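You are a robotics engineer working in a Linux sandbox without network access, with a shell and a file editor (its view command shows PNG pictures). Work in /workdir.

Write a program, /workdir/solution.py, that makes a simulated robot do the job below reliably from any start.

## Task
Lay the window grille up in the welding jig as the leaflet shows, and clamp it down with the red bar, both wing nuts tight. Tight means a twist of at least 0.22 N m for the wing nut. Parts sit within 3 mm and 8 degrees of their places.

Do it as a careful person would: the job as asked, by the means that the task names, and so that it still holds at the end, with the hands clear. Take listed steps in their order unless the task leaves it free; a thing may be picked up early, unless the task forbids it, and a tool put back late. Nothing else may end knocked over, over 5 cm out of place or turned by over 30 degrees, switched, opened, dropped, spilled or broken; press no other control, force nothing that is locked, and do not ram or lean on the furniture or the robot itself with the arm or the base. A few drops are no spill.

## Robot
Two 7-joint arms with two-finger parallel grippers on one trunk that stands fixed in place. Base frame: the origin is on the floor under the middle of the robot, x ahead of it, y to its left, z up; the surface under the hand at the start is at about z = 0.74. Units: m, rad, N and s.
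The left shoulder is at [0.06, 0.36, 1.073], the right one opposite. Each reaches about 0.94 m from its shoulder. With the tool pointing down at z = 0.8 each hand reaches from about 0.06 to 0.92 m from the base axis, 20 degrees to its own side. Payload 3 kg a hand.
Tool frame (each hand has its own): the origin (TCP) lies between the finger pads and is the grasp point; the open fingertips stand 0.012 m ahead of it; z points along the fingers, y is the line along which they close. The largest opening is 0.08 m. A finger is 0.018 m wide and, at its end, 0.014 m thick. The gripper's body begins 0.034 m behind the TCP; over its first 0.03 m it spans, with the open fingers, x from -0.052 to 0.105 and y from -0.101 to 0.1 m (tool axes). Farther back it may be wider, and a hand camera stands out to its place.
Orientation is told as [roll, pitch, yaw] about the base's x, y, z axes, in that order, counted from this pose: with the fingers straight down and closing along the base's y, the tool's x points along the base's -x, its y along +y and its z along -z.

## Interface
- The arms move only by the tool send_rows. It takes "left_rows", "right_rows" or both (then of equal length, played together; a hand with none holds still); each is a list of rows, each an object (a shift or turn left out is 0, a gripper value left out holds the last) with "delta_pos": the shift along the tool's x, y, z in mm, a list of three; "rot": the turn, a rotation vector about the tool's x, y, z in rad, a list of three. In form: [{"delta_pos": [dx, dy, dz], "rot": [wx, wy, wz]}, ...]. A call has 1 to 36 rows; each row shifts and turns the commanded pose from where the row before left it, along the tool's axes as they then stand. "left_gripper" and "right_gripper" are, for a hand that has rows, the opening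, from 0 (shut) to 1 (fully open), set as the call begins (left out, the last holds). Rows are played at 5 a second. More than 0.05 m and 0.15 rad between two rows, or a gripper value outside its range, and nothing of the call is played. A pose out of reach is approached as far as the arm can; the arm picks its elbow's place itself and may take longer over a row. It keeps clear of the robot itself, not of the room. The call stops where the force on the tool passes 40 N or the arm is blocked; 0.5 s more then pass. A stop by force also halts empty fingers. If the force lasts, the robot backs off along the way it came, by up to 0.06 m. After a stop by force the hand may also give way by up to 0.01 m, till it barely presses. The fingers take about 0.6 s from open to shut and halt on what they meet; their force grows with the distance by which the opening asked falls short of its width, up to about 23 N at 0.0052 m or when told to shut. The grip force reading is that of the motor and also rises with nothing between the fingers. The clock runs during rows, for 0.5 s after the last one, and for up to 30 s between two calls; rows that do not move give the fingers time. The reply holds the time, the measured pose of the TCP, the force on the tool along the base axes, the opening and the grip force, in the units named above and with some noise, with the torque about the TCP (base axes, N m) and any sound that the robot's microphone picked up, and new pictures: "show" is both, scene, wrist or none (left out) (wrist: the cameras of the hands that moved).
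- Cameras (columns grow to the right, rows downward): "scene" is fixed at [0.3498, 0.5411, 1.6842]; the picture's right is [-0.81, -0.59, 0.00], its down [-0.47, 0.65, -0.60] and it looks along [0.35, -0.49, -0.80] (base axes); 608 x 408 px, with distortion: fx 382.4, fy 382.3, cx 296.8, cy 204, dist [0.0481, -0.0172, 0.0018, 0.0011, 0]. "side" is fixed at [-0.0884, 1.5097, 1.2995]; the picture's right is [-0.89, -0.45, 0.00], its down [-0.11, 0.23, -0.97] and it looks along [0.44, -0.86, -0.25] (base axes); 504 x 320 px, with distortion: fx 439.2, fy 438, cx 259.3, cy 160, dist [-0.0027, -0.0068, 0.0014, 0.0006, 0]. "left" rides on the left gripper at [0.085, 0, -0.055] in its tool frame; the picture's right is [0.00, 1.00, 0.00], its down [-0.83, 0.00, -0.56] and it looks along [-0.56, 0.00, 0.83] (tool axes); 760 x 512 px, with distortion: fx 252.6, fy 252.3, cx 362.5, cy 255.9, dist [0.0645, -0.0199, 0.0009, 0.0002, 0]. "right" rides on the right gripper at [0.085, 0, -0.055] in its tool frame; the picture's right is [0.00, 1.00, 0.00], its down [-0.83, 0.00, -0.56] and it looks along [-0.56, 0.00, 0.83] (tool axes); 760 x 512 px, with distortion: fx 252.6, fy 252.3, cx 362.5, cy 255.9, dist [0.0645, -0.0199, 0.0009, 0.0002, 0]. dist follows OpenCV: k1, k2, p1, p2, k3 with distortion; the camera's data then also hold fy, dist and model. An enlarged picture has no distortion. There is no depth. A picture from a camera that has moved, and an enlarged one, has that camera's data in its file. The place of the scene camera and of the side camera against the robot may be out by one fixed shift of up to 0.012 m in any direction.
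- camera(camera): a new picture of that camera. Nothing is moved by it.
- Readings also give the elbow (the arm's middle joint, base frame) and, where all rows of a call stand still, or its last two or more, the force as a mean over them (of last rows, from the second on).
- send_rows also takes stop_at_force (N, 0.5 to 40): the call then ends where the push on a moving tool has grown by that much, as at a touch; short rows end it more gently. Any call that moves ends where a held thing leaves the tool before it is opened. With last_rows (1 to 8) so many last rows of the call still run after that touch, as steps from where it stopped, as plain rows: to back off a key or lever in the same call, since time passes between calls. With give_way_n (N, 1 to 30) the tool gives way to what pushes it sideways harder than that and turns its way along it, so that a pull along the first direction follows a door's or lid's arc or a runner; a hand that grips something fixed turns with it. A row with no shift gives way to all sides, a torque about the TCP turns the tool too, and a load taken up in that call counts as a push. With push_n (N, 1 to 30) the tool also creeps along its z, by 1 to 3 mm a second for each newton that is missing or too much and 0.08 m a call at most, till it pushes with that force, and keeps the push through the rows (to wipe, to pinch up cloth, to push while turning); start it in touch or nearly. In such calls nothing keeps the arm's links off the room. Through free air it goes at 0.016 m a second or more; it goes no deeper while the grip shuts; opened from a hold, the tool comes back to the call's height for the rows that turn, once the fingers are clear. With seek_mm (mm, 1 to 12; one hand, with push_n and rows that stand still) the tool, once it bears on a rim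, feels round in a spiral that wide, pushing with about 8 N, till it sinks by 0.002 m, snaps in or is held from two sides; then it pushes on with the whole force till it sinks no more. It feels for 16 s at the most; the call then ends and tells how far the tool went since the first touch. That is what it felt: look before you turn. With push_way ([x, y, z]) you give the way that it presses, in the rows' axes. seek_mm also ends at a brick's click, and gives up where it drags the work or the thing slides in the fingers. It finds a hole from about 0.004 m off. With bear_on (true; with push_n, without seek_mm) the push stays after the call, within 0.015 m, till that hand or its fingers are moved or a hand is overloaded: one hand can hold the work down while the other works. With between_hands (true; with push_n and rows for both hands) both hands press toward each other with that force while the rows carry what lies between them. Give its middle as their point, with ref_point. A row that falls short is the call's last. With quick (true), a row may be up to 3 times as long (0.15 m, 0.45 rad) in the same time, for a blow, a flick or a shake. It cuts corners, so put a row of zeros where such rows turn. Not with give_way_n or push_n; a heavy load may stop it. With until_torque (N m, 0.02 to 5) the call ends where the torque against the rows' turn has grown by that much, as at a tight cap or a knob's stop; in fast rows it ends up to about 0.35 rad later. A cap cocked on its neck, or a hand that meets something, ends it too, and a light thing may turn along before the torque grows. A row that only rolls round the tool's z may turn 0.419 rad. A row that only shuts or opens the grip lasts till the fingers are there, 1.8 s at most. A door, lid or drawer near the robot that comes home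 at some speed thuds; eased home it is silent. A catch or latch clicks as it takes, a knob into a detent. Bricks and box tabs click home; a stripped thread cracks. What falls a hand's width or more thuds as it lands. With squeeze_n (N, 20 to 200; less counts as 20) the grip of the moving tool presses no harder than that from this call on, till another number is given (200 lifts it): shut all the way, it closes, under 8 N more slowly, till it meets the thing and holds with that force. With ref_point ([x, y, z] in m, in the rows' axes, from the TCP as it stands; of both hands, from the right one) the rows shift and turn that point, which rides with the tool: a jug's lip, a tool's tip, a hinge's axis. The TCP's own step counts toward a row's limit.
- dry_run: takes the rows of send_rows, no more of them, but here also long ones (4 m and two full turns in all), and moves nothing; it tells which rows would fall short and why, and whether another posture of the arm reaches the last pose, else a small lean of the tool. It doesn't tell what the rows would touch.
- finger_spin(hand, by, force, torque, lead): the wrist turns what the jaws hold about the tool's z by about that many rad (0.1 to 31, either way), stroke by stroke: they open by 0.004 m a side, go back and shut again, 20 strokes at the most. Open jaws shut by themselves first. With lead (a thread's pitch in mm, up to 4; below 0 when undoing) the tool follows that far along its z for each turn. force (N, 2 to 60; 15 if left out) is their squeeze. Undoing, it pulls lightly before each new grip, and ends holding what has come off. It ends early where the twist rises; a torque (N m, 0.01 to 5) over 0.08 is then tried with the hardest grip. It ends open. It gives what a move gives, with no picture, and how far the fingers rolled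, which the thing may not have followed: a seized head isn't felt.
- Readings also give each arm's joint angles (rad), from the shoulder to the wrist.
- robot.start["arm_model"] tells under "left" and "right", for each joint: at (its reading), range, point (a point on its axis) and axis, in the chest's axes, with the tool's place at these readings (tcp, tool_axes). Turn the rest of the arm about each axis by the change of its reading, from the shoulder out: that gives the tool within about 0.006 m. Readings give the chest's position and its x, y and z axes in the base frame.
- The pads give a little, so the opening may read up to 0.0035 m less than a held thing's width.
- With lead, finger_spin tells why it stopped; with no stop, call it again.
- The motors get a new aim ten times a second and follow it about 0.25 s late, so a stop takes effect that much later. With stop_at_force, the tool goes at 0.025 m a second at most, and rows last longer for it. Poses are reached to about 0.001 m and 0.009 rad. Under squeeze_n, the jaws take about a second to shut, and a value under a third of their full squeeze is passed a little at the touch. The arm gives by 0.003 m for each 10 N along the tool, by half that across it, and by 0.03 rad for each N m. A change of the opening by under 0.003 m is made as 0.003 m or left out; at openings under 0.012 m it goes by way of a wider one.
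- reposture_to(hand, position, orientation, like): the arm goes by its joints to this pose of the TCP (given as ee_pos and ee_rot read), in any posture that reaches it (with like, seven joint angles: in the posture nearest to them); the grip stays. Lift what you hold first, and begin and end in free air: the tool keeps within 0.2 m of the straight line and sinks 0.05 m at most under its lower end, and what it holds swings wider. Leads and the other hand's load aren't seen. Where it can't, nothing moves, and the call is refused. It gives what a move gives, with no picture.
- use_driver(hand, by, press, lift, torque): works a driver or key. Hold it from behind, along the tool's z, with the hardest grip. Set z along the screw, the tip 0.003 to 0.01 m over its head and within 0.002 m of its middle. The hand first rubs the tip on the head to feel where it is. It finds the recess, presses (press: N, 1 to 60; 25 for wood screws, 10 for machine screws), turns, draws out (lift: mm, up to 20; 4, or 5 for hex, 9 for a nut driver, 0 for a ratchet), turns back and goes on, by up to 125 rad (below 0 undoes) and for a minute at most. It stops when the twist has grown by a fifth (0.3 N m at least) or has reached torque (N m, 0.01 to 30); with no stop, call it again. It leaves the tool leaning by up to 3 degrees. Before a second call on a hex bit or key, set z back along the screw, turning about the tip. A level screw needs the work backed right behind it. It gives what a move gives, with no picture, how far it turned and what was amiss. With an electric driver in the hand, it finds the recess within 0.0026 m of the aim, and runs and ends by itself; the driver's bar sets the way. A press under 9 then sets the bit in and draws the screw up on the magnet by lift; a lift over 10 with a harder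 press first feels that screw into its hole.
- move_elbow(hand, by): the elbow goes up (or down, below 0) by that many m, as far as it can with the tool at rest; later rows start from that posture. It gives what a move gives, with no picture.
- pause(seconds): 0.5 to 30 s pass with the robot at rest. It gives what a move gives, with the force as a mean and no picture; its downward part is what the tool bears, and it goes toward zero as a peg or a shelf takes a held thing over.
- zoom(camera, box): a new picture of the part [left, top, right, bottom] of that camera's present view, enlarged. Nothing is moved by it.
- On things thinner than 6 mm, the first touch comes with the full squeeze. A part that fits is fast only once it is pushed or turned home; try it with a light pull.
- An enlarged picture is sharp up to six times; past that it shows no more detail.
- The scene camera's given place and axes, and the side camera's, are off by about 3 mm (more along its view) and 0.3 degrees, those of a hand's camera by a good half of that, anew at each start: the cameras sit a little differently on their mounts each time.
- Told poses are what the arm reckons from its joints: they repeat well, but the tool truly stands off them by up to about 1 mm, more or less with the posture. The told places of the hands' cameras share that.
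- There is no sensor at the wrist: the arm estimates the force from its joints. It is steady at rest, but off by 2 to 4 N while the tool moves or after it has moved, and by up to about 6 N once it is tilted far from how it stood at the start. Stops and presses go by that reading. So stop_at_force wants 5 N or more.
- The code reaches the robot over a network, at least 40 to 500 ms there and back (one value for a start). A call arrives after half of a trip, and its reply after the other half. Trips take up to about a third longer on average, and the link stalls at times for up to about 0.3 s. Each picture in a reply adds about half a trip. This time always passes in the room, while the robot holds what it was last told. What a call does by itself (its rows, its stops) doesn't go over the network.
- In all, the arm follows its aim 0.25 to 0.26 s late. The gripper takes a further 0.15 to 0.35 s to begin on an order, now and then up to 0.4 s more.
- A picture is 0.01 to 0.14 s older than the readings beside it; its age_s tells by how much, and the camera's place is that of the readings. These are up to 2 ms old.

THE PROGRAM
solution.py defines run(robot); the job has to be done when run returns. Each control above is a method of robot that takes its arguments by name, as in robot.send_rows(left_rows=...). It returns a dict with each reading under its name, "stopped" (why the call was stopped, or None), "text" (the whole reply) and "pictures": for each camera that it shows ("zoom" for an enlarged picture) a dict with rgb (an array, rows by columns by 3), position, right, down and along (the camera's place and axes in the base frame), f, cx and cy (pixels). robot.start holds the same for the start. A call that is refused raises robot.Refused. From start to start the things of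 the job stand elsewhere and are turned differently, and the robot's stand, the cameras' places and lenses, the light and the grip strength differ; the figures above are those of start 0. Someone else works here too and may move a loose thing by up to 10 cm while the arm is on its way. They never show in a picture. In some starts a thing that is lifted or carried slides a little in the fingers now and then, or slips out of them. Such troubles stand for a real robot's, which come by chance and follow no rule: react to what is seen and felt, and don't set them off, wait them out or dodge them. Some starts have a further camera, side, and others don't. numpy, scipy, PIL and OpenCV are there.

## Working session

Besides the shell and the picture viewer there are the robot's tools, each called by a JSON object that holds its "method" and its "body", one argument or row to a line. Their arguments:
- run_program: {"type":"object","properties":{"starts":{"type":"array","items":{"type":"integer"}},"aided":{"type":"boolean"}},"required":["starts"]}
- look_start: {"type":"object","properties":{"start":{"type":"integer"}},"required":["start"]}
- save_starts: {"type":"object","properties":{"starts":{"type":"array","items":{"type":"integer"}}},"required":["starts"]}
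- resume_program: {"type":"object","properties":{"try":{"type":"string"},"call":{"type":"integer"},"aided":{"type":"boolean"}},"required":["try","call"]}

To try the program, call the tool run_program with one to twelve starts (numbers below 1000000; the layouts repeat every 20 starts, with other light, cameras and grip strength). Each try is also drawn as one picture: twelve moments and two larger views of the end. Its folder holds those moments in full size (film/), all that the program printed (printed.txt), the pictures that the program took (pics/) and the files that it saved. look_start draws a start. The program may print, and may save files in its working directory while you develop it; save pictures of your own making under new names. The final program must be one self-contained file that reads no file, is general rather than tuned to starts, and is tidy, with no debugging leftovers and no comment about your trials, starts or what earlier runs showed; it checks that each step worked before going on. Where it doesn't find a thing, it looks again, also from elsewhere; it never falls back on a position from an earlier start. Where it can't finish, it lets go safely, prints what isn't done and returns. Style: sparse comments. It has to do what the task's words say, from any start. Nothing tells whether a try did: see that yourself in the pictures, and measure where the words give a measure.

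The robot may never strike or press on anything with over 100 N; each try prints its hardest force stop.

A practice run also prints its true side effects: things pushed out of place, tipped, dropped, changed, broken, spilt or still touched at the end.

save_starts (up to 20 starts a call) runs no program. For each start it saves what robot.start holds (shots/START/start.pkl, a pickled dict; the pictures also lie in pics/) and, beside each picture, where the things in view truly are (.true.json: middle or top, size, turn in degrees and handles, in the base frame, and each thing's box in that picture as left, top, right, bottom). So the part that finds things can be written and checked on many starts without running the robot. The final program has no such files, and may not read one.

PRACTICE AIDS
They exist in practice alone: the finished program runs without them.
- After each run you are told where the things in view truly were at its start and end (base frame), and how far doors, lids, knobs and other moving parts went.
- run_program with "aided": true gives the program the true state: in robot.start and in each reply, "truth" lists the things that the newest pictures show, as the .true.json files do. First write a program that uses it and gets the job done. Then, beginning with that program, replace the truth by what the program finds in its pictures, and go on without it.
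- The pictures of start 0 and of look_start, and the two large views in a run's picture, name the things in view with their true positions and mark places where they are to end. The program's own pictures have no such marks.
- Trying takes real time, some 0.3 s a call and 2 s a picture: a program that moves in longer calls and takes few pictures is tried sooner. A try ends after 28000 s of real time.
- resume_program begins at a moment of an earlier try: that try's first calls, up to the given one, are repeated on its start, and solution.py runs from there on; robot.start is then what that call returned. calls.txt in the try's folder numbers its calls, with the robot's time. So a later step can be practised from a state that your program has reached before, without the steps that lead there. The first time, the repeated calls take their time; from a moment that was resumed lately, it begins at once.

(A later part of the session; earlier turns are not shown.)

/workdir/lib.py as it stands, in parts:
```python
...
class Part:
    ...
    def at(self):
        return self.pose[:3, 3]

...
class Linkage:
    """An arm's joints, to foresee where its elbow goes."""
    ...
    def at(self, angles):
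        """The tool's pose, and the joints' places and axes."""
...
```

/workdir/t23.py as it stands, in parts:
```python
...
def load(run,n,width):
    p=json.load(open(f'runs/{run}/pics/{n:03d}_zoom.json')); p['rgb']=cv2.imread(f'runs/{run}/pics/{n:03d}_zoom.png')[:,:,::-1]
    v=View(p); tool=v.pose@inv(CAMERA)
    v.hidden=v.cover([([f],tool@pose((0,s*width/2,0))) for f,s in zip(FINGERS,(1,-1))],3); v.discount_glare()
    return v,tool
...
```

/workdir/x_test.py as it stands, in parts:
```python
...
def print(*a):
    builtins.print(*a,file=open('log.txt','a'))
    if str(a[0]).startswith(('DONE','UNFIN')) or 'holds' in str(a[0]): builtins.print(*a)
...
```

```bash
cd /workdir; for s in 166 176; do echo == $s; grep -n -B4 "trying again" runs/047_start$s/log.txt | cut -c1-210; grep "!" runs/047_start$s/log.txt | grep -v touch | cut -c1-200; done
```

```text
== 166
3-  #17 observe cl89 lo97 lo95 pl95 pl92 tw90 tw91 sc93/t12 sc93 sc93 sc89 ri95 ri95/t16 di99 sp91 sp86 wi87 wi82
4-#17 == 0 long rail cpu14 mem415
5-  #17 pick l c4.5 at[775.2 388.4 753.7] t0 g-24/90/12 o24 tcp9 p-10 roll13 sl5 to [845.7  26.5]
6-  #20 again 0.96 [-0.3  1.1 -0.2][ 0.   0.  -0.1] true [0.775, 0.387, 0.756] y-90.0 t0
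7:the long rail needs another grip; trying again
--
42-  #69 inspect 0.5 0.97 [-0.2 -0.  -0. ][-0.   0.  -0.3] true [0.756, -0.078, 0.762] y-90.0 t0
43-#69 == 3 plain bar cpu21 mem415
44-  #69 pick l c0.6 at[775.  279.6 753.8] t0 g-18/90/12 o24 tcp9 p10 roll0 sl49 to [756.4 130. ]
45-  #71 again 0.93 [-0.1  1.8 -2.5][ 2.6 -1.7  0. ] true [0.775, 0.279, 0.756] y-90.0 t0
46:the plain bar needs another grip; trying again
--
142-  #238 pick r c1.3 at[ 740.3 -413.9  749.5] t16 g0/0/56 o68 tcp12 p-0 roll0 sl53 to [700.1  26.5]
143-  #240 again 0.91 [-0.6  0.7  1.8][ 0.9  0.5 -1.4] true [0.74, -0.415, 0.753] y167.0 t16
144-  #243 grip 54.6
145-    #245 ! ['stopped in row 4 (right hand): the held thing left the tool']
146:the ring slipped out of the fingers; trying again
--
172-  #297 pick r c3.2 at[539.4   5.2 744. ] t0 g0/121/21 o33 tcp11 p40 roll0 sl6 to [873.4  -8. ]
173-  #300 again 0.95 [-0.  -0.1  0.4][-0.   0.   0.4] true [0.54, 0.004, 0.746] y77.0 t0
174-  #303 grip 20.6
175-  #307 track 0.51 [-1.3 -1.   1. ][-3.8  6.4 -0.1]
176:the spear tip does not lie in the fingers as it should; trying again
--
194-  #342 track 0.39 [ 3.5 -3.3  0. ][0.  0.  0.5]
195-  #342 track 0.69 [ 1.6 -1.7 -1.5][45.3  0.7  5.8]
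196-  #342 track 0.72 [ 0.3 -0.2 -1.5][45.8  9.4  2.4]
197-  #342 inspect inf 0.64 [ 2.3 -1.2  6. ][24.3 -8.6  2.7] true [0.877, -0.01, 0.766] y-85.0 t26
198:the spear tip does not sit in its place; trying again
--
213-  #378 inspect 0.1 0.97 [-0.  -0.1  0. ][ 0. -0.  0.] true [0.875, -0.009, 0.762] y-90.0 t0
214-#378 == 14 spear tip cpu67 mem431
215-  #378 pick r c3.3 at[ 600.5 -259.8  743.7] t0 g0/0/40 o52 tcp8 p0 roll0 sl192 to [538.9   6.5]
216-  #380 again 0.98 [0.1 0.1 5.7][  5.4 -26.2  -2.6] true [0.603, -0.261, 0.751] y-8.0 t27
217:the spear tip needs another grip; trying again
    #245 ! ['stopped in row 4 (right hand): the held thing left the tool']
    #326 ! ['stopped in row 4 (right hand): the arm was blocked']
    #329 ! ['stopped in row 4 (right hand): the arm was blocked (forearm on something outside)']
    #332 ! ['stopped in row 5 (right hand): the arm was blocked (forearm on something outside)']
    #333 ! ['stopped in row 14 (right hand): the arm was blocked (forearm on something outside)']
    #334 ! ['stopped in row 5 (right hand): the arm was blocked (forearm on something outside)']
    #336 ! ['stopped in row 5 (right hand): the arm was blocked (forearm on something outside)']
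    #495 ! ['stopped in row 19 (left hand): the torque grew by the amount asked']
    #511 ! ['stopped in row 10 (right hand): the torque grew by the amount asked']
    #529 ! ['stopped in row 7 (right hand): the torque grew by the amount asked']
    #549 ! ['stopped in row 3 (left hand): the torque grew by the amount asked']
== 176
137-  #241 track 0.48 [ 1.3  1.7 -0. ][ 0. -0.  2.]
138-  #241 track 0.51 [1.  0.8 0. ][-0. -0.  0.]
139-  #241 track 0.41 [-1.9 -1.7 -3. ][ 14.3 -14.3   0.9]
140-  #241 track 0.53 [-1.6  0.1 -3. ][14.1 -3.4 -0.2]
141:the ring is not seen in its place; trying again
--
185-  #327 pick r c3.3 at[541.    4.3 744.7] t0 g0/121/21 o33 tcp10 p40 roll0 sl6 to [874.2  -8.2]
186-  #330 again 0.97 [0.2 0.9 0. ][0.  0.  0.3] true [0.541, 0.004, 0.746] y79.0 t0
187-  #333 grip 20.6
188-  #337 track 0.57 [-0.4 -1.1  2.7][-3.6  6.6  1.5]
189:the spear tip does not lie in the fingers as it should; trying again
    #481 ! ['stopped in row 17 (left hand): the torque grew by the amount asked']
    #497 ! ['stopped in row 8 (right hand): the torque grew by the amount asked']
    #515 ! ['stopped in row 3 (right hand): the torque grew by the amount asked']
    #535 ! ['stopped in row 4 (left hand): the torque grew by the amount asked']
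```

```bash
cd /workdir; sed -n 170,214p runs/047_start166/log.txt | cut -c1-230; awk '$1>=316 && $1<=341' runs/047_start166/full.txt | cut -c1-330; grep -l "blocked" runs/*/log.txt; ls runs/047_start166/film
```

```text
  #289 grip 20.8
  #297 observe cl89 sp86 sp85 wi87 wi82
  #297 pick r c3.2 at[539.4   5.2 744. ] t0 g0/121/21 o33 tcp11 p40 roll0 sl6 to [873.4  -8. ]
  #300 again 0.95 [-0.  -0.1  0.4][-0.   0.   0.4] true [0.54, 0.004, 0.746] y77.0 t0
  #303 grip 20.6
  #307 track 0.51 [-1.3 -1.   1. ][-3.8  6.4 -0.1]
the spear tip does not lie in the fingers as it should; trying again
  #314 observe cl89 sp86 sp79 wi87 wi82
  #314 pick r c3.2 at[539.6   9.3 743.9] t0 g0/121/21 o33 tcp11 p40 roll0 sl6 to [873.4  -8. ]
  #317 again 0.97 [-0.3 -1.7 -0.1][-0. -0. -0.] true [0.541, 0.008, 0.746] y145.0 t0
  #320 grip 20.6
  #323 track 0.77 [-1.2 -1.7 -0.4][-4.   7.   2.4]
  #325 track 0.67 [-0.3 -0.2  0.3][-3.7  6.6  0.4]
    #326 ! ['stopped in row 4 (right hand): the arm was blocked']
  #327 track 0.81 [-0.5  0.1 -2.4][-0.1 -0.2  0.3]
    #329 ! ['stopped in row 4 (right hand): the arm was blocked (forearm on something outside)']
    #332 ! ['stopped in row 5 (right hand): the arm was blocked (forearm on something outside)']
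    #333 ! ['stopped in row 14 (right hand): the arm was blocked (forearm on something outside)']
    #334 ! ['stopped in row 5 (right hand): the arm was blocked (forearm on something outside)']
    #336 ! ['stopped in row 5 (right hand): the arm was blocked (forearm on something outside)']
  #336 lower False [ 2.9 -1.8 10.8][ 0.2 -0.4 -0.3] F[2.3, -1.9, 0.1] w20.6 partz 31.4
  #340 track 0.50 [ 2.3 -2.5 -0. ][ 0.  -0.   3.2]
  #340 track 0.69 [ 1.6 -1.7 -1.5][45.3  0.7  5.8]
  #342 track 0.50 [ 2.3 -2.5 -0. ][ 0.  -0.   3.2]
  #342 track 0.39 [ 3.5 -3.3  0. ][0.  0.  0.5]
  #342 track 0.69 [ 1.6 -1.7 -1.5][45.3  0.7  5.8]
  #342 track 0.72 [ 0.3 -0.2 -1.5][45.8  9.4  2.4]
  #342 inspect inf 0.64 [ 2.3 -1.2  6. ][24.3 -8.6  2.7] true [0.877, -0.01, 0.766] y-85.0 t26
the spear tip does not sit in its place; trying again
  #342 pick r c7.3 at[875.7  -9.2 766.1] t26 g0/121/21 o33 tcp11 p18 roll15 sl140 to [538.9   6.5]
  #345 register 0.93 n27 [ 0.7 -0.6  0.1][-0.   0.   0.1]
  #345 again 1.00 [ 0.4  0.7 -1.6][0.6 4.2 1.4] true [0.877, -0.01, 0.766] y-85.0 t26
  #348 grip 21.0
  #356 observe cl89 sp86 sp78 wi87 wi82
  #356 pick r c3.2 at[539.6   5.2 743.6] t0 g0/121/21 o33 tcp11 p40 roll0 sl7 to [873.4  -8. ]
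  #359 again 0.95 [-0.3 -1.   0.1][-0.  -0.  -0.2] true [0.541, 0.004, 0.746] y141.0 t0
  #362 grip 20.3
  #365 track 0.90 [-1.9 -1.8 -2. ][-4.8  7.2  1.8]
  #367 track 0.87 [-0.4 -0.4 -0.4][-3.9  6.3 -0.2]
  #369 track 0.91 [-0.  -0.  -0.2][-0.2 -0.3  0.1]
  #374 lower True [-0.8  0.3 -0.2][-0.  -0.1  0.2] F[2.1, -2.3, -0.2] w20.2 partz 20.5
  #378 track 0.98 [-0.  -0.1  0. ][ 0. -0.  0.]
  #378 track 0.77 [-1.1 -1.6 -4.5][22.6  5.1 -0.5]
  #378 inspect 0.1 0.97 [-0.  -0.1  0. ][ 0. -0.  0.] true [0.875, -0.009, 0.762] y-90.0 t0
#378 == 14 spear tip cpu67 mem431
316 send_rows r 824.3 [0.5412, 0.0115, 0.7908] [0.002, 0.696, 1.485] [-0.9, 0.1, 0.2] [-0.11, -0.18, -0.18] 0.0336 [0.747, 0.897, 0.054, 1.436, -0.471, 1.407, -0.469] [0.276, -0.1539, 1.2061] None 
318 send_rows r 827.0 [0.5413, 0.0103, 0.7731] [0.002, 0.698, 1.494] [-0.2, -0.3, 1.0] [-0.11, -0.12, -0.21] 0.0336 [0.747, 0.929, 0.052, 1.429, -0.478, 1.382, -0.466] [0.2791, -0.1511, 1.1961] None 
319 send_rows r 829.4 [0.5411, 0.0101, 0.756] [0.002, 0.698, 1.494] [-1.3, -0.8, 0.3] [-0.01, -0.19, -0.11] 0.0336 [0.747, 0.965, 0.051, 1.414, -0.482, 1.365, -0.459] [0.2821, -0.1489, 1.1851] None 
320 send_rows r 831.8 [0.5411, 0.0101, 0.7562] [0.002, 0.698, 1.494] [-1.5, -1.2, 0.5] [-0.01, -0.22, -0.11] 0.0206 [0.747, 0.963, 0.051, 1.414, -0.482, 1.365, -0.459] [0.2821, -0.1489, 1.1851] None 
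321 send_rows r 833.8 [0.5405, 0.0104, 0.771] [0.002, 0.698, 1.494] [-1.1, -0.7, -0.3] [-0.02, -0.16, -0.26] 0.0205 [0.747, 0.932, 0.052, 1.431, -0.478, 1.379, -0.464] [0.2788, -0.1509, 1.195] None 
322 send_rows r 841.4 [0.8724, -0.0109, 0.797] [0.002, 0.702, -2.609] [1.5, -0.8, 0.6] [0.03, -0.02, 0.5] 0.0205 [0.11, 1.456, 0.583, 0.794, -0.798, 0.335, -2.998] [0.375, -0.2791, 1.0408] None 
324 send_rows r 844.3 [0.8715, -0.0095, 0.7925] [0.0, 0.84, -2.644] [2.1, -0.9, 0.5] [0.11, 0.01, 0.44] 0.0205 [0.136, 1.47, 0.468, 0.808, -0.862, 0.127, -2.829] [0.3739, -0.2791, 1.0318] None 
326 send_rows r 847.0 [0.8713, -0.01, 0.793] [-0.007, 0.958, -2.658] [3.7, -2.7, -0.7] [0.37, -0.04, 0.65] 0.0205 [0.176, 1.504, 0.351, 0.759, -0.899, -0.03, -2.69] [0.3701, -0.2761, 1.0169] stopped in row 4 (right hand): the arm was blocked; the commanded pose is now the measured one 
328 send_rows r 849.4 [0.8739, -0.0091, 0.7955] [-0.012, 0.971, -2.672] [2.0, -1.8, 0.2] [0.21, 0.01, 0.52] 0.0205 [0.185, 1.529, 0.36, 0.716, -0.885, -0.021, -2.702] [0.3679, -0.273, 1.0089] None 
329 send_rows r 851.0 [0.8766, -0.01, 0.7965] [-0.01, 0.976, -2.672] [2.3, -1.0, 0.3] [0.15, 0.09, 0.5] 0.0206 [0.185, 1.541, 0.375, 0.695, -0.88, -0.016, -2.723] [0.367, -0.2719, 1.005] stopped in row 4 (right hand): the arm was blocked (forearm on something outside); the commanded pose is now the measured one 
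330 send_rows r 853.6 [0.8739, -0.0071, 0.7979] [-0.009, 0.98, -2.662] [2.7, -2.8, 1.1] [0.2, 0.05, 0.72] 0.0206 [0.187, 1.529, 0.358, 0.716, -0.887, -0.031, -2.702] [0.3681, -0.2721, 1.0089] None 
331 send_rows r 858.4 [0.8715, -0.0096, 0.7957] [-0.009, 0.965, -2.665] [2.8, -1.6, 0.0] [0.08, 0.02, 0.49] 0.0206 [0.185, 1.499, 0.33, 0.757, -0.901, -0.038, -2.662] [0.3699, -0.2752, 1.018] None 
332 send_rows r 860.3 [0.8741, -0.0103, 0.7975] [-0.005, 0.974, -2.663] [2.8, -2.1, 1.2] [0.11, 0.08, 0.44] 0.0206 [0.183, 1.515, 0.346, 0.731, -0.894, -0.033, -2.684] [0.369, -0.2742, 1.0129] stopped in row 5 (right hand): the arm was blocked (forearm on something outside); the commanded pose is now the measured one 
333 send_rows r 864.0 [0.8715, -0.0114, 0.7959] [-0.002, 0.967, -2.66] [2.1, -2.4, 0.3] [0.14, -0.15, 0.45] 0.0206 [0.187, 1.492, 0.312, 0.766, -0.906, -0.045, -2.644] [0.3708, -0.2751, 1.0199] stopped in row 14 (right hand): the arm was blocked (forearm on something outside); the commanded pose is now the measured one 
334 send_rows r 865.9 [0.8751, -0.0115, 0.7995] [-0.001, 0.979, -2.667] [2.0, -1.6, 0.5] [0.12, -0.18, 0.45] 0.0206 [0.19, 1.51, 0.319, 0.733, -0.897, -0.042, -2.655] [0.37, -0.2739, 1.0141] stopped in row 5 (right hand): the arm was blocked (forearm on something outside); the commanded pose is now the measured one 
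335 send_rows r 870.6 [0.8717, -0.0092, 0.7971] [-0.008, 0.968, -2.663] [2.1, -2.5, 1.3] [0.17, 0.01, 0.61] 0.0206 [0.187, 1.496, 0.323, 0.759, -0.906, -0.042, -2.651] [0.3712, -0.2749, 1.019] None 
336 send_rows r 872.4 [0.8743, -0.0103, 0.7993] [-0.008, 0.977, -2.668] [2.3, -1.9, 0.1] [0.09, -0.12, 0.51] 0.0206 [0.185, 1.513, 0.339, 0.733, -0.897, -0.038, -2.67] [0.3689, -0.274, 1.0139] stopped in row 5 (right hand): the arm was blocked (forearm on something outside); the commanded pose is now the measured one 
337 send_rows r 874.8 [0.8741, -0.0099, 0.7999] [-0.01, 0.981, -2.671] [2.5, -2.0, 0.4] [0.12, -0.11, 0.53] 0.0246 [0.187, 1.513, 0.337, 0.73, -0.897, -0.04, -2.669] [0.3689, -0.2741, 1.013] None 
338 send_rows r 877.6 [0.8744, -0.0102, 0.8384] [-0.009, 0.979, -2.669] [2.2, -3.1, 0.6] [0.27, -0.06, 0.59] 0.0246 [0.18, 1.367, 0.278, 0.881, -0.932, -0.058, -2.566] [0.376, -0.2801, 1.059] None 
339 send_rows r 884.9 [0.8391, -0.0431, 0.9244] [-0.004, -0.333, 0.785] [1.5, -0.8, 0.6] [0.25, 0.06, 0.31] 0.08 [0.267, 1.005, 0.175, 0.991, -0.012, 0.846, -0.438] [0.3558, -0.2641, 1.1739] None 
341 send_rows r 890.6 [0.8046, 0.0244, 0.914] [0.002, -0.504, -0.433] [1.7, -1.3, 1.1] [0.17, -0.02, 0.14] 0.08 [0.742, 1.058, -0.365, 0.984, -0.147, 0.864, 1.114] [0.311, -0.1699, 1.161] None 
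runs/021_start0/log.txt
runs/047_start166/log.txt
00_0s.png
01_42s.png
02_101s.png
03_158s.png
04_266s.png
05_375s.png
06_588s.png
07_810s.png
08_1001s.png
09_1226s.png
10_1531s.png
11_1719s.png
```

```bash
cd /workdir && sed -n 1,215p src/40_plan.py; grep -n "SIDE_WALL" src/*.py
```

```text
# ---------------------------------------------------------------- planning

@dataclass
class Grip:
    """A way to hold a part: the point between the jaws and their width in mm, their direction in degrees."""
    point: tuple
    angle: float
    width: float
    cost: float = 0.0
    firm: bool = True
    above: float = 6.0
    bites: tuple = (12,)


def wall_grips(line, cost):
    points, tangents = along_line(line * MM, 8 * MM, closed=False)
    return [Grip((*p / MM, 0), np.arctan2(t[1], t[0]) / DEG + 90, 3, cost + norm(p) / 0.03, firm=False)
            for p, t in zip(points, tangents)]


def bar_grips(shape):
    _, half_width, half_height = shape.high / MM
    bites = (12, 10) if shape is RAIL else (12,)
    return [Grip((x, 0, 0), 90, 2 * half_width, min((x / 30) ** 2, 3 + abs(x) / 20), abs(x) < 45, half_height, bites)
            for x in np.arange(-60, 61, 6)]


SHALLOW, DEEP, ANY_BITE = (5.5, 7), (12,), (5.5, 7, 12)
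BY_THE_CURLS = Grip((0, -8.5, 0), 0, 16)
GRIPS = {shape: bar_grips(shape) for shape in BARS} | {
    SCROLL: [Grip((0, 2.3, 0), 90, 51.5, bites=SHALLOW), BY_THE_CURLS] + wall_grips(SCROLL_LINE, 1),
    RING: [Grip((0, 0, 0), a, 56, bites=SHALLOW) for a in range(0, 180, 20)] + wall_grips(circle(26), 1),
    DIAMOND: [Grip((0, 0, 0), a, 39, bites=ANY_BITE) for a in (45, 135)]
    + [Grip((12.75 * i, 12.75 * j, 0), 45 * i * j, 3, 1.5, firm=False) for i in (1, -1) for j in (1, -1)],
    SPEAR: [Grip((x, 0, 0), a, width, cost, bites=ANY_BITE) for x, a, width, cost in
            [(0, 59, 20.6, 0), (0, 121, 20.6, 0), (0, 90, 24, 0.8), (-17, 90, 12, 0.5), (0, 0, 40, 1)]],
    NUT: [Grip((0, 0, 10), 0, 40, above=3), Grip((0, 0, 0), 90, 18, 1.5, firm=False)],
}
FINGER_SKINS = [finger.skin(4.5 * MM) for finger in FINGERS]
HAND_SKIN = np.vstack([Prism([rectangle(*box[:4])], *box[4:]).skin(spacing * MM) for box, spacing in [
    ((-20, 20, -101, 101, -105, -34), 14), ((-52, -20, -22, 22, -85, -47), 14), ((70, 111, -14, 14, -86, -50), 14),
    ((-55, 55, -55, 55, -230, -105), 40)]])
CLOTH_TOP, SLIGHT_DENT = 0.13, 0.042
PAD = lattice(np.linspace(-8.3, 8.3, 18), [0], np.linspace(-5.5, 11.2, 18)) * MM


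@functools.lru_cache(64)
def finger_skin(opening):
    return np.vstack([skin + [0, s * opening / 2, 0] for skin, s in zip(FINGER_SKINS, (1, -1))])


class Room:
    """A map of how high things stand on the table, in the jig's frame. The cloth is firm below and soft above."""
    CORNER, CELLS = np.array([-0.5, -0.8]), np.array([950, 1600])

    def __init__(self, jig, cloth, obstacles, failures):
        self.into, self.failures = inv(jig), failures
        heights, covered = self.fixtures().copy(), np.zeros(self.CELLS, np.uint8)
        covered[self.cells(apply(self.into, cloth))] = 1
        self.into_cloth = MM * cv2.distanceTransform(cv2.dilate(covered, np.ones((5, 5), np.uint8)), cv2.DIST_L2, 3)
        for points in [cloth, *obstacles]:
            q = apply(self.into, points)
            np.maximum.at(heights, self.cells(q), q[:, 2])
        self.near, self.wide = (cv2.dilate(heights, np.ones((n, n), np.uint8)) for n in (3, 15))

    @classmethod
    def cells(cls, q):
        return tuple(np.clip(np.round((q[:, :2] - cls.CORNER) / MM), 0, cls.CELLS - 1).astype(int).T)

    @classmethod
    @functools.cache
    def fixtures(cls):
        q = np.float32(lattice(*map(np.arange, cls.CELLS)) * MM + cls.CORNER)
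        leaflet = np.minimum(3 * (q[:, 0] - LEAFLET_FOOT), 0.3) * (np.abs(q[:, 1]) < LEAFLET_HALF_WIDTH)
        heights = np.maximum(ground(q) + 0.8 * MM * (outside(PLATE, q) > 0), TABLE_TOP + leaflet)
        heights[(outside(PLATE, q) < 7 * MM) & (np.abs(q[:, None] - PLATE).min(1).max(1) < 22 * MM)] = 2 * MM
        heights[(q[:, 0] > BACK_WALL) | (q[:, 1] < SIDE_WALL)] = 2
        heights = heights.reshape(cls.CELLS).astype(np.float32)
        posts = np.vstack([post.skin(MM) for post in POSTS])
        np.maximum.at(heights, cls.cells(posts), posts[:, 2])
        return heights

    def depth(self, points, wide=False):
        q = apply(self.into, points)
        return ((self.wide if wide else self.near)[self.cells(q)] - q[:, 2]).max()

    def cloth_depth(self, points):
        q = apply(self.into, points)
        inside = self.into_cloth[self.cells(q)]
        return np.where(inside > 0, np.minimum(0.05 + 2 * inside, CLOTH_TOP) - q[:, 2], -1).max()

    def dent(self, T):
        """How far the hand reaches into the cloth from the side."""
        q = apply(self.into @ T, HAND_SKIN)
        return (self.into_cloth[self.cells(q)] - np.maximum(q[:, 2] - 0.05, 0) / 2)[q[:, 2] < CLOTH_TOP].max(initial=0)

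    def failures_near(self, T):
        """How often a grip like this one has failed."""
        return sum(norm((T - U)[:3, 3]) < 10 * MM and abs(T[:3, 1] @ U[:3, 1]) > 0.95 for U in self.failures)

    def rise(self, T, opening):
        """How much higher the tool must be for the hand to touch nothing."""
        return max(self.depth(apply(T, finger_skin(opening))) + MM, self.depth(apply(T, HAND_SKIN), True) + 5 * MM)


@dataclass
class Plan:
    cost: float
    arm: Arm
    part: Part
    grip: Grip
    hold: np.ndarray
    opening: float
    goal: np.ndarray
    askew: float = 0.0


Hold = collections.namedtuple('Hold', 'grip tool pitch bite firm')


@functools.cache
def pad_offset(pitch, bite):
    """The tool's pose, in a frame on the part's top with z down, when its pads reach this far below the top."""
    T = pose(turn=(0, pitch * DEG, 0))
    pad = apply(T, PAD)
    lowest = pad[:, 2].max() + 0.5 * MM
    return moved(T, (-pad[pad[:, 2] > lowest - bite * MM, 0].mean(), 0, bite * MM - lowest))


def weakness(pitch, bite):
    return (pitch / 30) ** 2 + 2 * np.maximum(1 - bite / (10 + 4 * np.abs(pitch) / 40), 0) ** 1.5


def holds_for(part, bites=None):
    """The ways to take the part; each tool pose is in the part's frame."""
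    holds, into, upright = [], inv(part.pose), tilt_of(part.pose) < 50 * DEG
    for grip in GRIPS[part.shape]:
        axis = part.pose[:3, :2] @ [np.cos(grip.angle * DEG), np.sin(grip.angle * DEG)]
        for square in (True, False):
            if not (upright and abs(axis[2]) < 0.35 if square else abs(axis[2]) < 0.7
                    and (abs(axis[2]) > 0.1 or not upright)):
                continue
            y, z = (axis, -part.pose[:3, 2]) if square else (unit(axis * [1, 1, 0]), -UP)
            for s in (1, -1):
                top = pose(apply(part.pose, np.array(grip.point) * MM) - z * grip.above * MM)
                top[:3, :3] = np.c_[np.cross(s * y, z), s * y, z]
                holds += [Hold(grip, into @ top @ pad_offset(pitch, bite), pitch, bite, grip.firm and square)
                          for pitch in range(-50, 51, 5) for bite in bites or grip.bites]
    return holds


def strain(arm, T):
    """A cost for tool poses near the arm's limits, infinite beyond them."""
    slack, roll = arm.slack(T), np.abs(arm.roll(T)) / (150 * DEG)
    cost = np.maximum(1 - slack / (15 * MM), 0) + 0.3 * roll ** 4
    own_side = (arm.side * (apply_each(T, np.outer([0, -HAND_LENGTH], UP))[..., 1] - arm.border) > 0).all(-1)
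    able = (slack > 2 * MM) & (roll < 1) & (T[..., 2, 2] < -0.4) & (arm.wrist_bend(T) > 6 * DEG)
    return np.where(able & own_side, cost, np.inf)


def try_hold(part, hold, room):
    """The hold made shallower as far as the surroundings demand: extra cost, tool in the part's frame, opening."""
    best, down = (np.inf, None, None), (hold.tool @ pose(turn=(0, -hold.pitch * DEG, 0)))[:3, 2]
    there = part.pose @ hold.tool
    doubt = 0.8 * room.failures_near(there) + max(room.dent(there) - SLIGHT_DENT, 0) / (5 * MM) if room else 0
    doubt += 0.7 * (hold.grip is BY_THE_CURLS and abs(hold.pitch) > 10)
    for play, cost in ((6, 0), (4, 0.05), (2.5, 0.3), (1.5, 0.8)):
        opening = (hold.grip.width + 2 * play) * MM
        rise = max(room.rise(there, opening), 0) if room else 0
        tool, bite = moved(hold.tool, -down * rise), hold.bite - rise / MM
        cost += doubt + weakness(hold.pitch, bite) - weakness(hold.pitch, hold.bite)
        if bite > 4 and cost < best[0] and all(part.shape.distance(apply(tool, skin)).min() > clearance * MM for
                                               skin, clearance in ((finger_skin(opening), 0.4 * play), (HAND_SKIN, 4))):
            best = cost, tool, opening
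            if rise == 0:
                break
    return best


def cheapest(bounds, finish, limit=np.inf):
    """The cheapest plan, trying index pairs in the order of the lower bounds of their costs."""
    best = None
    for k in np.argsort(bounds, axis=None)[:2500]:
        if bounds.flat[k] >= limit:
            break
        plan = finish(bounds.flat[k], *np.unravel_index(k, bounds.shape))
        if plan and plan.cost < limit:
            best, limit = plan, plan.cost
    return best


def release_opening(grip):
    return (grip.width + 4) * MM


def ways_to_lie(shape, place):
    """The poses in which the part may be let go at its place, each with a cost. Square bars may be rolled."""
    spins = [S for S in shape.symmetries if S[2, 2] > 0.99]
    if shape is NUT:
        spins = [moved(S, UP * THREAD_START) for S in turns(24)]
    rolls = np.arange(-25, 26, 2.5) * DEG if shape in SQUARE_BARS else np.zeros(1)
    bulges = 6 * MM * (np.cos(rolls) + np.abs(np.sin(rolls)) - 1)
    goals = [place @ S @ pose((0, -np.sign(r) * b, b), (r, 0, 0)) for S in spins for r, b in zip(rolls, bulges)]
    return np.array(goals), np.tile(np.abs(rolls) / (10 * DEG) + (rolls / (15 * DEG)) ** 2, len(spins))


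def blindness(shape, tool):
    """A cost for how poorly the camera sees the nearer end of a held bar, or the hole in it."""
    if shape not in BARS:
        return 0.0
    camera = tool @ CAMERA
    end = [np.sign(camera[0, 3]) * (STUD_SPAN * MM if shape is CLAMP else shape.high[0]), 0, shape.high[2]]
    ray = unit(end - camera[:3, 3])
src/10_shapes.py:287:SIDE_WALL, BACK_WALL = -0.585, 0.37
src/40_plan.py:79:        heights[(q[:, 0] > BACK_WALL) | (q[:, 1] < SIDE_WALL)] = 2
src/50_job.py:72:        return self.jig[:3, :3] @ [-float(x > -0.05), 0.7 * float(y < SIDE_WALL + 0.2), 0]
src/50_job.py:81:            spare = apply(inv(self.jig), joints[:, 3])[:, 1].min() - SIDE_WALL - ELBOW_RADIUS
```

```bash
cd /workdir && export OMP_NUM_THREADS=1; ls shots | head -30 | tr '\n' ' '; cat > t24.py <<'E'
from lib import *
from dev import Gof
import pickle,re,glob,sys
np.set_printoptions(precision=3,suppress=True,linewidth=200)
st=pickle.load(open('shots/0/start.pkl','rb'))
LK={n[0]:Linkage(st['arm_model'][n],st['chest position']) for n in ('left','right')}
def rows(f):
    for l in open(f):
        v=re.findall(r'\[[^]]*\]',l)
        if len(v)>=6: yield int(l.split()[0]),l.split()[2],np.array(eval(v[0])),np.array(eval(v[1])),np.array(eval(v[4])),l
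def geo(h,pos,q):
    T,p,a=LK[h].at(q); d=pos-T[:3,3]
    w=p[5]+a[5]*((p[4]-p[5])@a[5])
    return w+d,a[5],p[3]+d,T
if __name__=='__main__':
    for n,h,pos,rot,q,l in rows('runs/047_start166/full.txt'):
        if n in (322,324,326,329,332,334,336,364,373,374):
            w,a,e,T=geo(h,pos,q); print(n,w,a,'ends',(w+.085*a),(w-.085*a),'tool z',T[:3,2], 'blocked' in l)
    print(LK['r'].at(q)[1])
    for f in sorted(glob.glob('runs/0[34]*/full.txt')):
        R=[(min(geo(h,pos,q)[0][2]+s*.085*geo(h,pos,q)[1][2] for s in (1,-1)),n,h,pos,q[4:6]) for n,h,pos,rot,q,l in rows(f)]
        if R: print(f[5:17],'%.3f'%min(R,key=lambda r:r[0])[0],*min(R,key=lambda r:r[0])[1:])
E
python t24.py
```

```text
0 1 10 11 12 13 14 15 16 17 18 19 2 3 4 5 6 7 8 9 322 [ 0.706 -0.123  0.899] [-0.595  0.799 -0.093] ends [ 0.656 -0.055  0.891] [ 0.757 -0.191  0.907] tool z [ 0.557  0.326 -0.764] False
324 [ 0.7   -0.133  0.868] [-0.634  0.738 -0.229] ends [ 0.646 -0.071  0.849] [ 0.754 -0.196  0.888] tool z [ 0.654  0.355 -0.668] False
326 [ 0.7   -0.145  0.847] [-0.645  0.677 -0.354] ends [ 0.645 -0.087  0.817] [ 0.755 -0.203  0.877] tool z [ 0.722  0.386 -0.575] True
329 [ 0.701 -0.142  0.846] [-0.625  0.707 -0.332] ends [ 0.648 -0.082  0.818] [ 0.754 -0.202  0.874] tool z [ 0.733  0.385 -0.561] True
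332 [ 0.701 -0.145  0.848] [-0.636  0.682 -0.362] ends [ 0.647 -0.087  0.818] [ 0.755 -0.203  0.879] tool z [ 0.733  0.385 -0.561] True
334 [ 0.703 -0.147  0.851] [-0.638  0.666 -0.387] ends [ 0.649 -0.09   0.818] [ 0.757 -0.203  0.884] tool z [ 0.737  0.381 -0.559] True
336 [ 0.702 -0.145  0.85 ] [-0.638  0.676 -0.37 ] ends [ 0.648 -0.088  0.818] [ 0.756 -0.203  0.881] tool z [ 0.734  0.386 -0.559] True
364 [ 0.704 -0.119  0.898] [-0.572  0.818 -0.06 ] ends [ 0.656 -0.049  0.893] [ 0.753 -0.188  0.903] tool z [ 0.555  0.332 -0.763] False
373 [ 0.693 -0.137  0.833] [-0.601  0.776 -0.19 ] ends [ 0.642 -0.071  0.817] [ 0.744 -0.203  0.849] tool z [ 0.716  0.418 -0.559] False
374 [ 0.693 -0.137  0.833] [-0.604  0.772 -0.198] ends [ 0.641 -0.071  0.816] [ 0.744 -0.203  0.85 ] tool z [ 0.717  0.418 -0.558] False
[[ 0.06  -0.36   1.073]
 [ 0.06  -0.36   1.073]
 [ 0.012 -0.352  1.385]
 [ 0.091 -0.372  1.398]
 [ 0.396 -0.447  1.163]
 [ 0.396 -0.447  1.163]
 [ 0.481 -0.468  1.055]]
030_start103 0.924 232 r [ 0.895 -0.401  0.766] [-0.663  0.721]
030_start104 0.896 400 r [0.441 0.002 0.773] [-0.195  1.765]
030_start105 0.940 275 r [0.773 0.059 0.772] [-0.555  0.841]
030_start108 0.934 295 r [0.775 0.059 0.773] [-0.3   0.74]
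030_start110 0.950 40 l [0.748 0.044 0.778] [-0.019  0.74 ]
030_start111 0.920 37 l [0.644 0.42  0.756] [0.187 0.438]
031_start112 0.911 576 l [ 0.53  -0.156  0.756] [0.045 0.4  ]
031_start118 0.928 648 l [0.491 0.007 0.755] [-0.489  0.445]
032_start120 0.931 380 r [ 0.489 -0.006  0.766] [-0.309  1.955]
032_start121 0.907 397 l [ 0.436 -0.006  0.761] [-1.009  0.925]
032_start122 0.904 208 r [ 0.493 -0.009  0.772] [0.29  0.408]
032_start126 0.834 352 l [0.872 0.06  0.783] [-1.358  0.178]
032_start127 0.894 206 r [ 0.497 -0.011  0.764] [0.354 0.389]
032_start129 0.823 406 l [0.871 0.011 0.785] [-0.913  0.026]
033_start133 0.898 369 l [ 0.485 -0.012  0.777] [0.295 0.822]
033_start134 0.939 341 l [ 0.498 -0.053  0.764] [-1.021  0.394]
033_start135 0.949 303 r [ 0.517 -0.413  0.759] [0.391 0.141]
033_start136 0.847 359 l [0.872 0.062 0.779] [-0.934  0.11 ]
033_start137 0.890 216 r [ 0.857 -0.313  0.769] [0.318 0.358]
033_start139 0.897 405 l [0.493 0.003 0.772] [1.274 1.211]
033_start142 0.849 380 l [0.821 0.01  0.798] [-1.038 -0.059]
034_start135 0.996 478 l [0.707 0.053 0.79 ] [-0.389  0.824]
035_start135 0.996 533 l [0.707 0.054 0.79 ] [-0.456  0.84 ]
036_start135 0.996 441 l [0.707 0.055 0.79 ] [-0.681  0.902]
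037_start135 0.996 411 l [0.707 0.055 0.79 ] [-0.714  0.916]
038_start135 0.996 437 l [0.707 0.055 0.79 ] [-0.112  0.782]
039_start135 0.996 450 r [ 0.706 -0.205  0.789] [-0.23   0.672]
040_start135 0.995 513 l [0.706 0.054 0.788] [-0.639  0.888]
041_start135 0.995 386 l [0.707 0.055 0.789] [-0.716  0.915]
042_start135 0.965 348 r [ 0.532 -0.283  0.758] [0.155 0.253]
043_start135 0.965 348 r [ 0.532 -0.283  0.759] [0.154 0.253]
044_start143 0.906 448 l [0.75  0.038 0.776] [0.03  0.628]
044_start146 0.934 30 l [0.844 0.051 0.78 ] [-0.187  0.745]
044_start149 0.876 234 r [ 0.916 -0.465  0.768] [0.185 0.513]
044_start150 0.895 318 l [0.859 0.373 0.763] [0.113 0.204]
044_start152 0.911 294 l [ 0.531 -0.156  0.756] [-0.044  0.403]
044_start158 0.932 290 l [0.472 0.058 0.755] [-0.312  0.36 ]
045_start149 0.828 517 l [0.873 0.01  0.781] [-1.086  0.159]
047_start166 0.815 371 r [ 0.872 -0.009  0.785] [-0.756 -0.042]
047_start176 0.818 361 r [ 0.873 -0.01   0.786] [-1.016  0.052]
```

```bash
cd /workdir && export OMP_NUM_THREADS=1; sed -n '/^def nudges/,/^def track/p' src/25_detect.py; grep -n "def nudges" -A8 src/*.py | head -12; grep -n "def about" -A5 src/*.py; for d in runs/03[0-3]* runs/04[4-7]*; do echo -n "$(basename $d):$(ls $d/o*.pkl 2>/dev/null | wc -l) "; done; df -h /workdir | tail -1
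```

```text
def nudges(*ranges):
    """Steps along and about x, y and z; each range is a pair of limit and count."""
    steps = lattice(*(np.linspace(-limit, limit, count) for limit, count in ranges))
    poses = np.tile(np.eye(4), (len(steps), 1, 1))
    poses[:, :3, :3], poses[:, :3, 3] = Rotation.from_rotvec(steps[:, 3:]).as_matrix(), steps[:, :3]
    return poses


def about(T, steps):
    return pose(T[:3, 3]) @ steps @ pose(-T[:3, 3]) @ T


def edge_scores(shape, poses, view, edges):
    """How well the part's edges match the picture in each of these poses, with a liking for the middle one."""
    middle, scores = poses[len(poses) // 2], []
    for batch in np.array_split(poses, len(poses) // 500 + 1):
        pixels, layer = edge_pixels(shape, batch, view, marks_for(shape, middle, view, 160))
        inside = view.shows(pixels)
        cell = np.where(inside[..., None], pixels + 0.5, 0).astype(int)
        scores.append(np.where(inside, edges[layer, cell[..., 1], cell[..., 0]], 0.3).mean(1))
    return np.concatenate(scores) - 0.5 * norm(poses[:, :3, 3] - middle[:3, 3])


def best_of(shape, poses, view, edges):
    return poses[edge_scores(shape, poses, view, edges).argmax()]


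def slid(shape, T, view, edges):
    """A bar shifted along its length to where its ends match."""
    return best_of(shape, T @ nudges((20 * MM, 67), *[(0, 1)] * 5), view, edges) if shape in BARS else T


def track(shape, poses, view, sigma):
src/25_detect.py:226:def nudges(*ranges):
src/25_detect.py-227-    """Steps along and about x, y and z; each range is a pair of limit and count."""
src/25_detect.py-228-    steps = lattice(*(np.linspace(-limit, limit, count) for limit, count in ranges))
src/25_detect.py-229-    poses = np.tile(np.eye(4), (len(steps), 1, 1))
src/25_detect.py-230-    poses[:, :3, :3], poses[:, :3, 3] = Rotation.from_rotvec(steps[:, 3:]).as_matrix(), steps[:, :3]
src/25_detect.py-231-    return poses
src/25_detect.py-232-
src/25_detect.py-233-
src/25_detect.py-234-def about(T, steps):
src/25_detect.py:234:def about(T, steps):
src/25_detect.py-235-    return pose(T[:3, 3]) @ steps @ pose(-T[:3, 3]) @ T
src/25_detect.py-236-
src/25_detect.py-237-
src/25_detect.py-238-def edge_scores(shape, poses, view, edges):
src/25_detect.py-239-    """How well the part's edges match the picture in each of these poses, with a liking for the middle one."""
030_start103:160 030_start104:104 030_start105:88 030_start108:91 030_start110:42 030_start111:89 031_start112:191 031_start118:188 032_start120:98 032_start121:101 032_start122:51 032_start126:119 032_start127:95 032_start129:120 033_start133:94 033_start134:96 033_start135:93 033_start136:100 033_start137:97 033_start139:102 033_start142:118 044_start143:199 044_start146:93 044_start149:167 044_start150:116 044_start152:90 044_start158:90 045_start149:72 046_start163:0 046_start166:0 046_start169:0 046_start170:0 046_start176:0 047_start166:110 047_start176:108 /dev/vda        252G  9.8G   72G  12% /
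```

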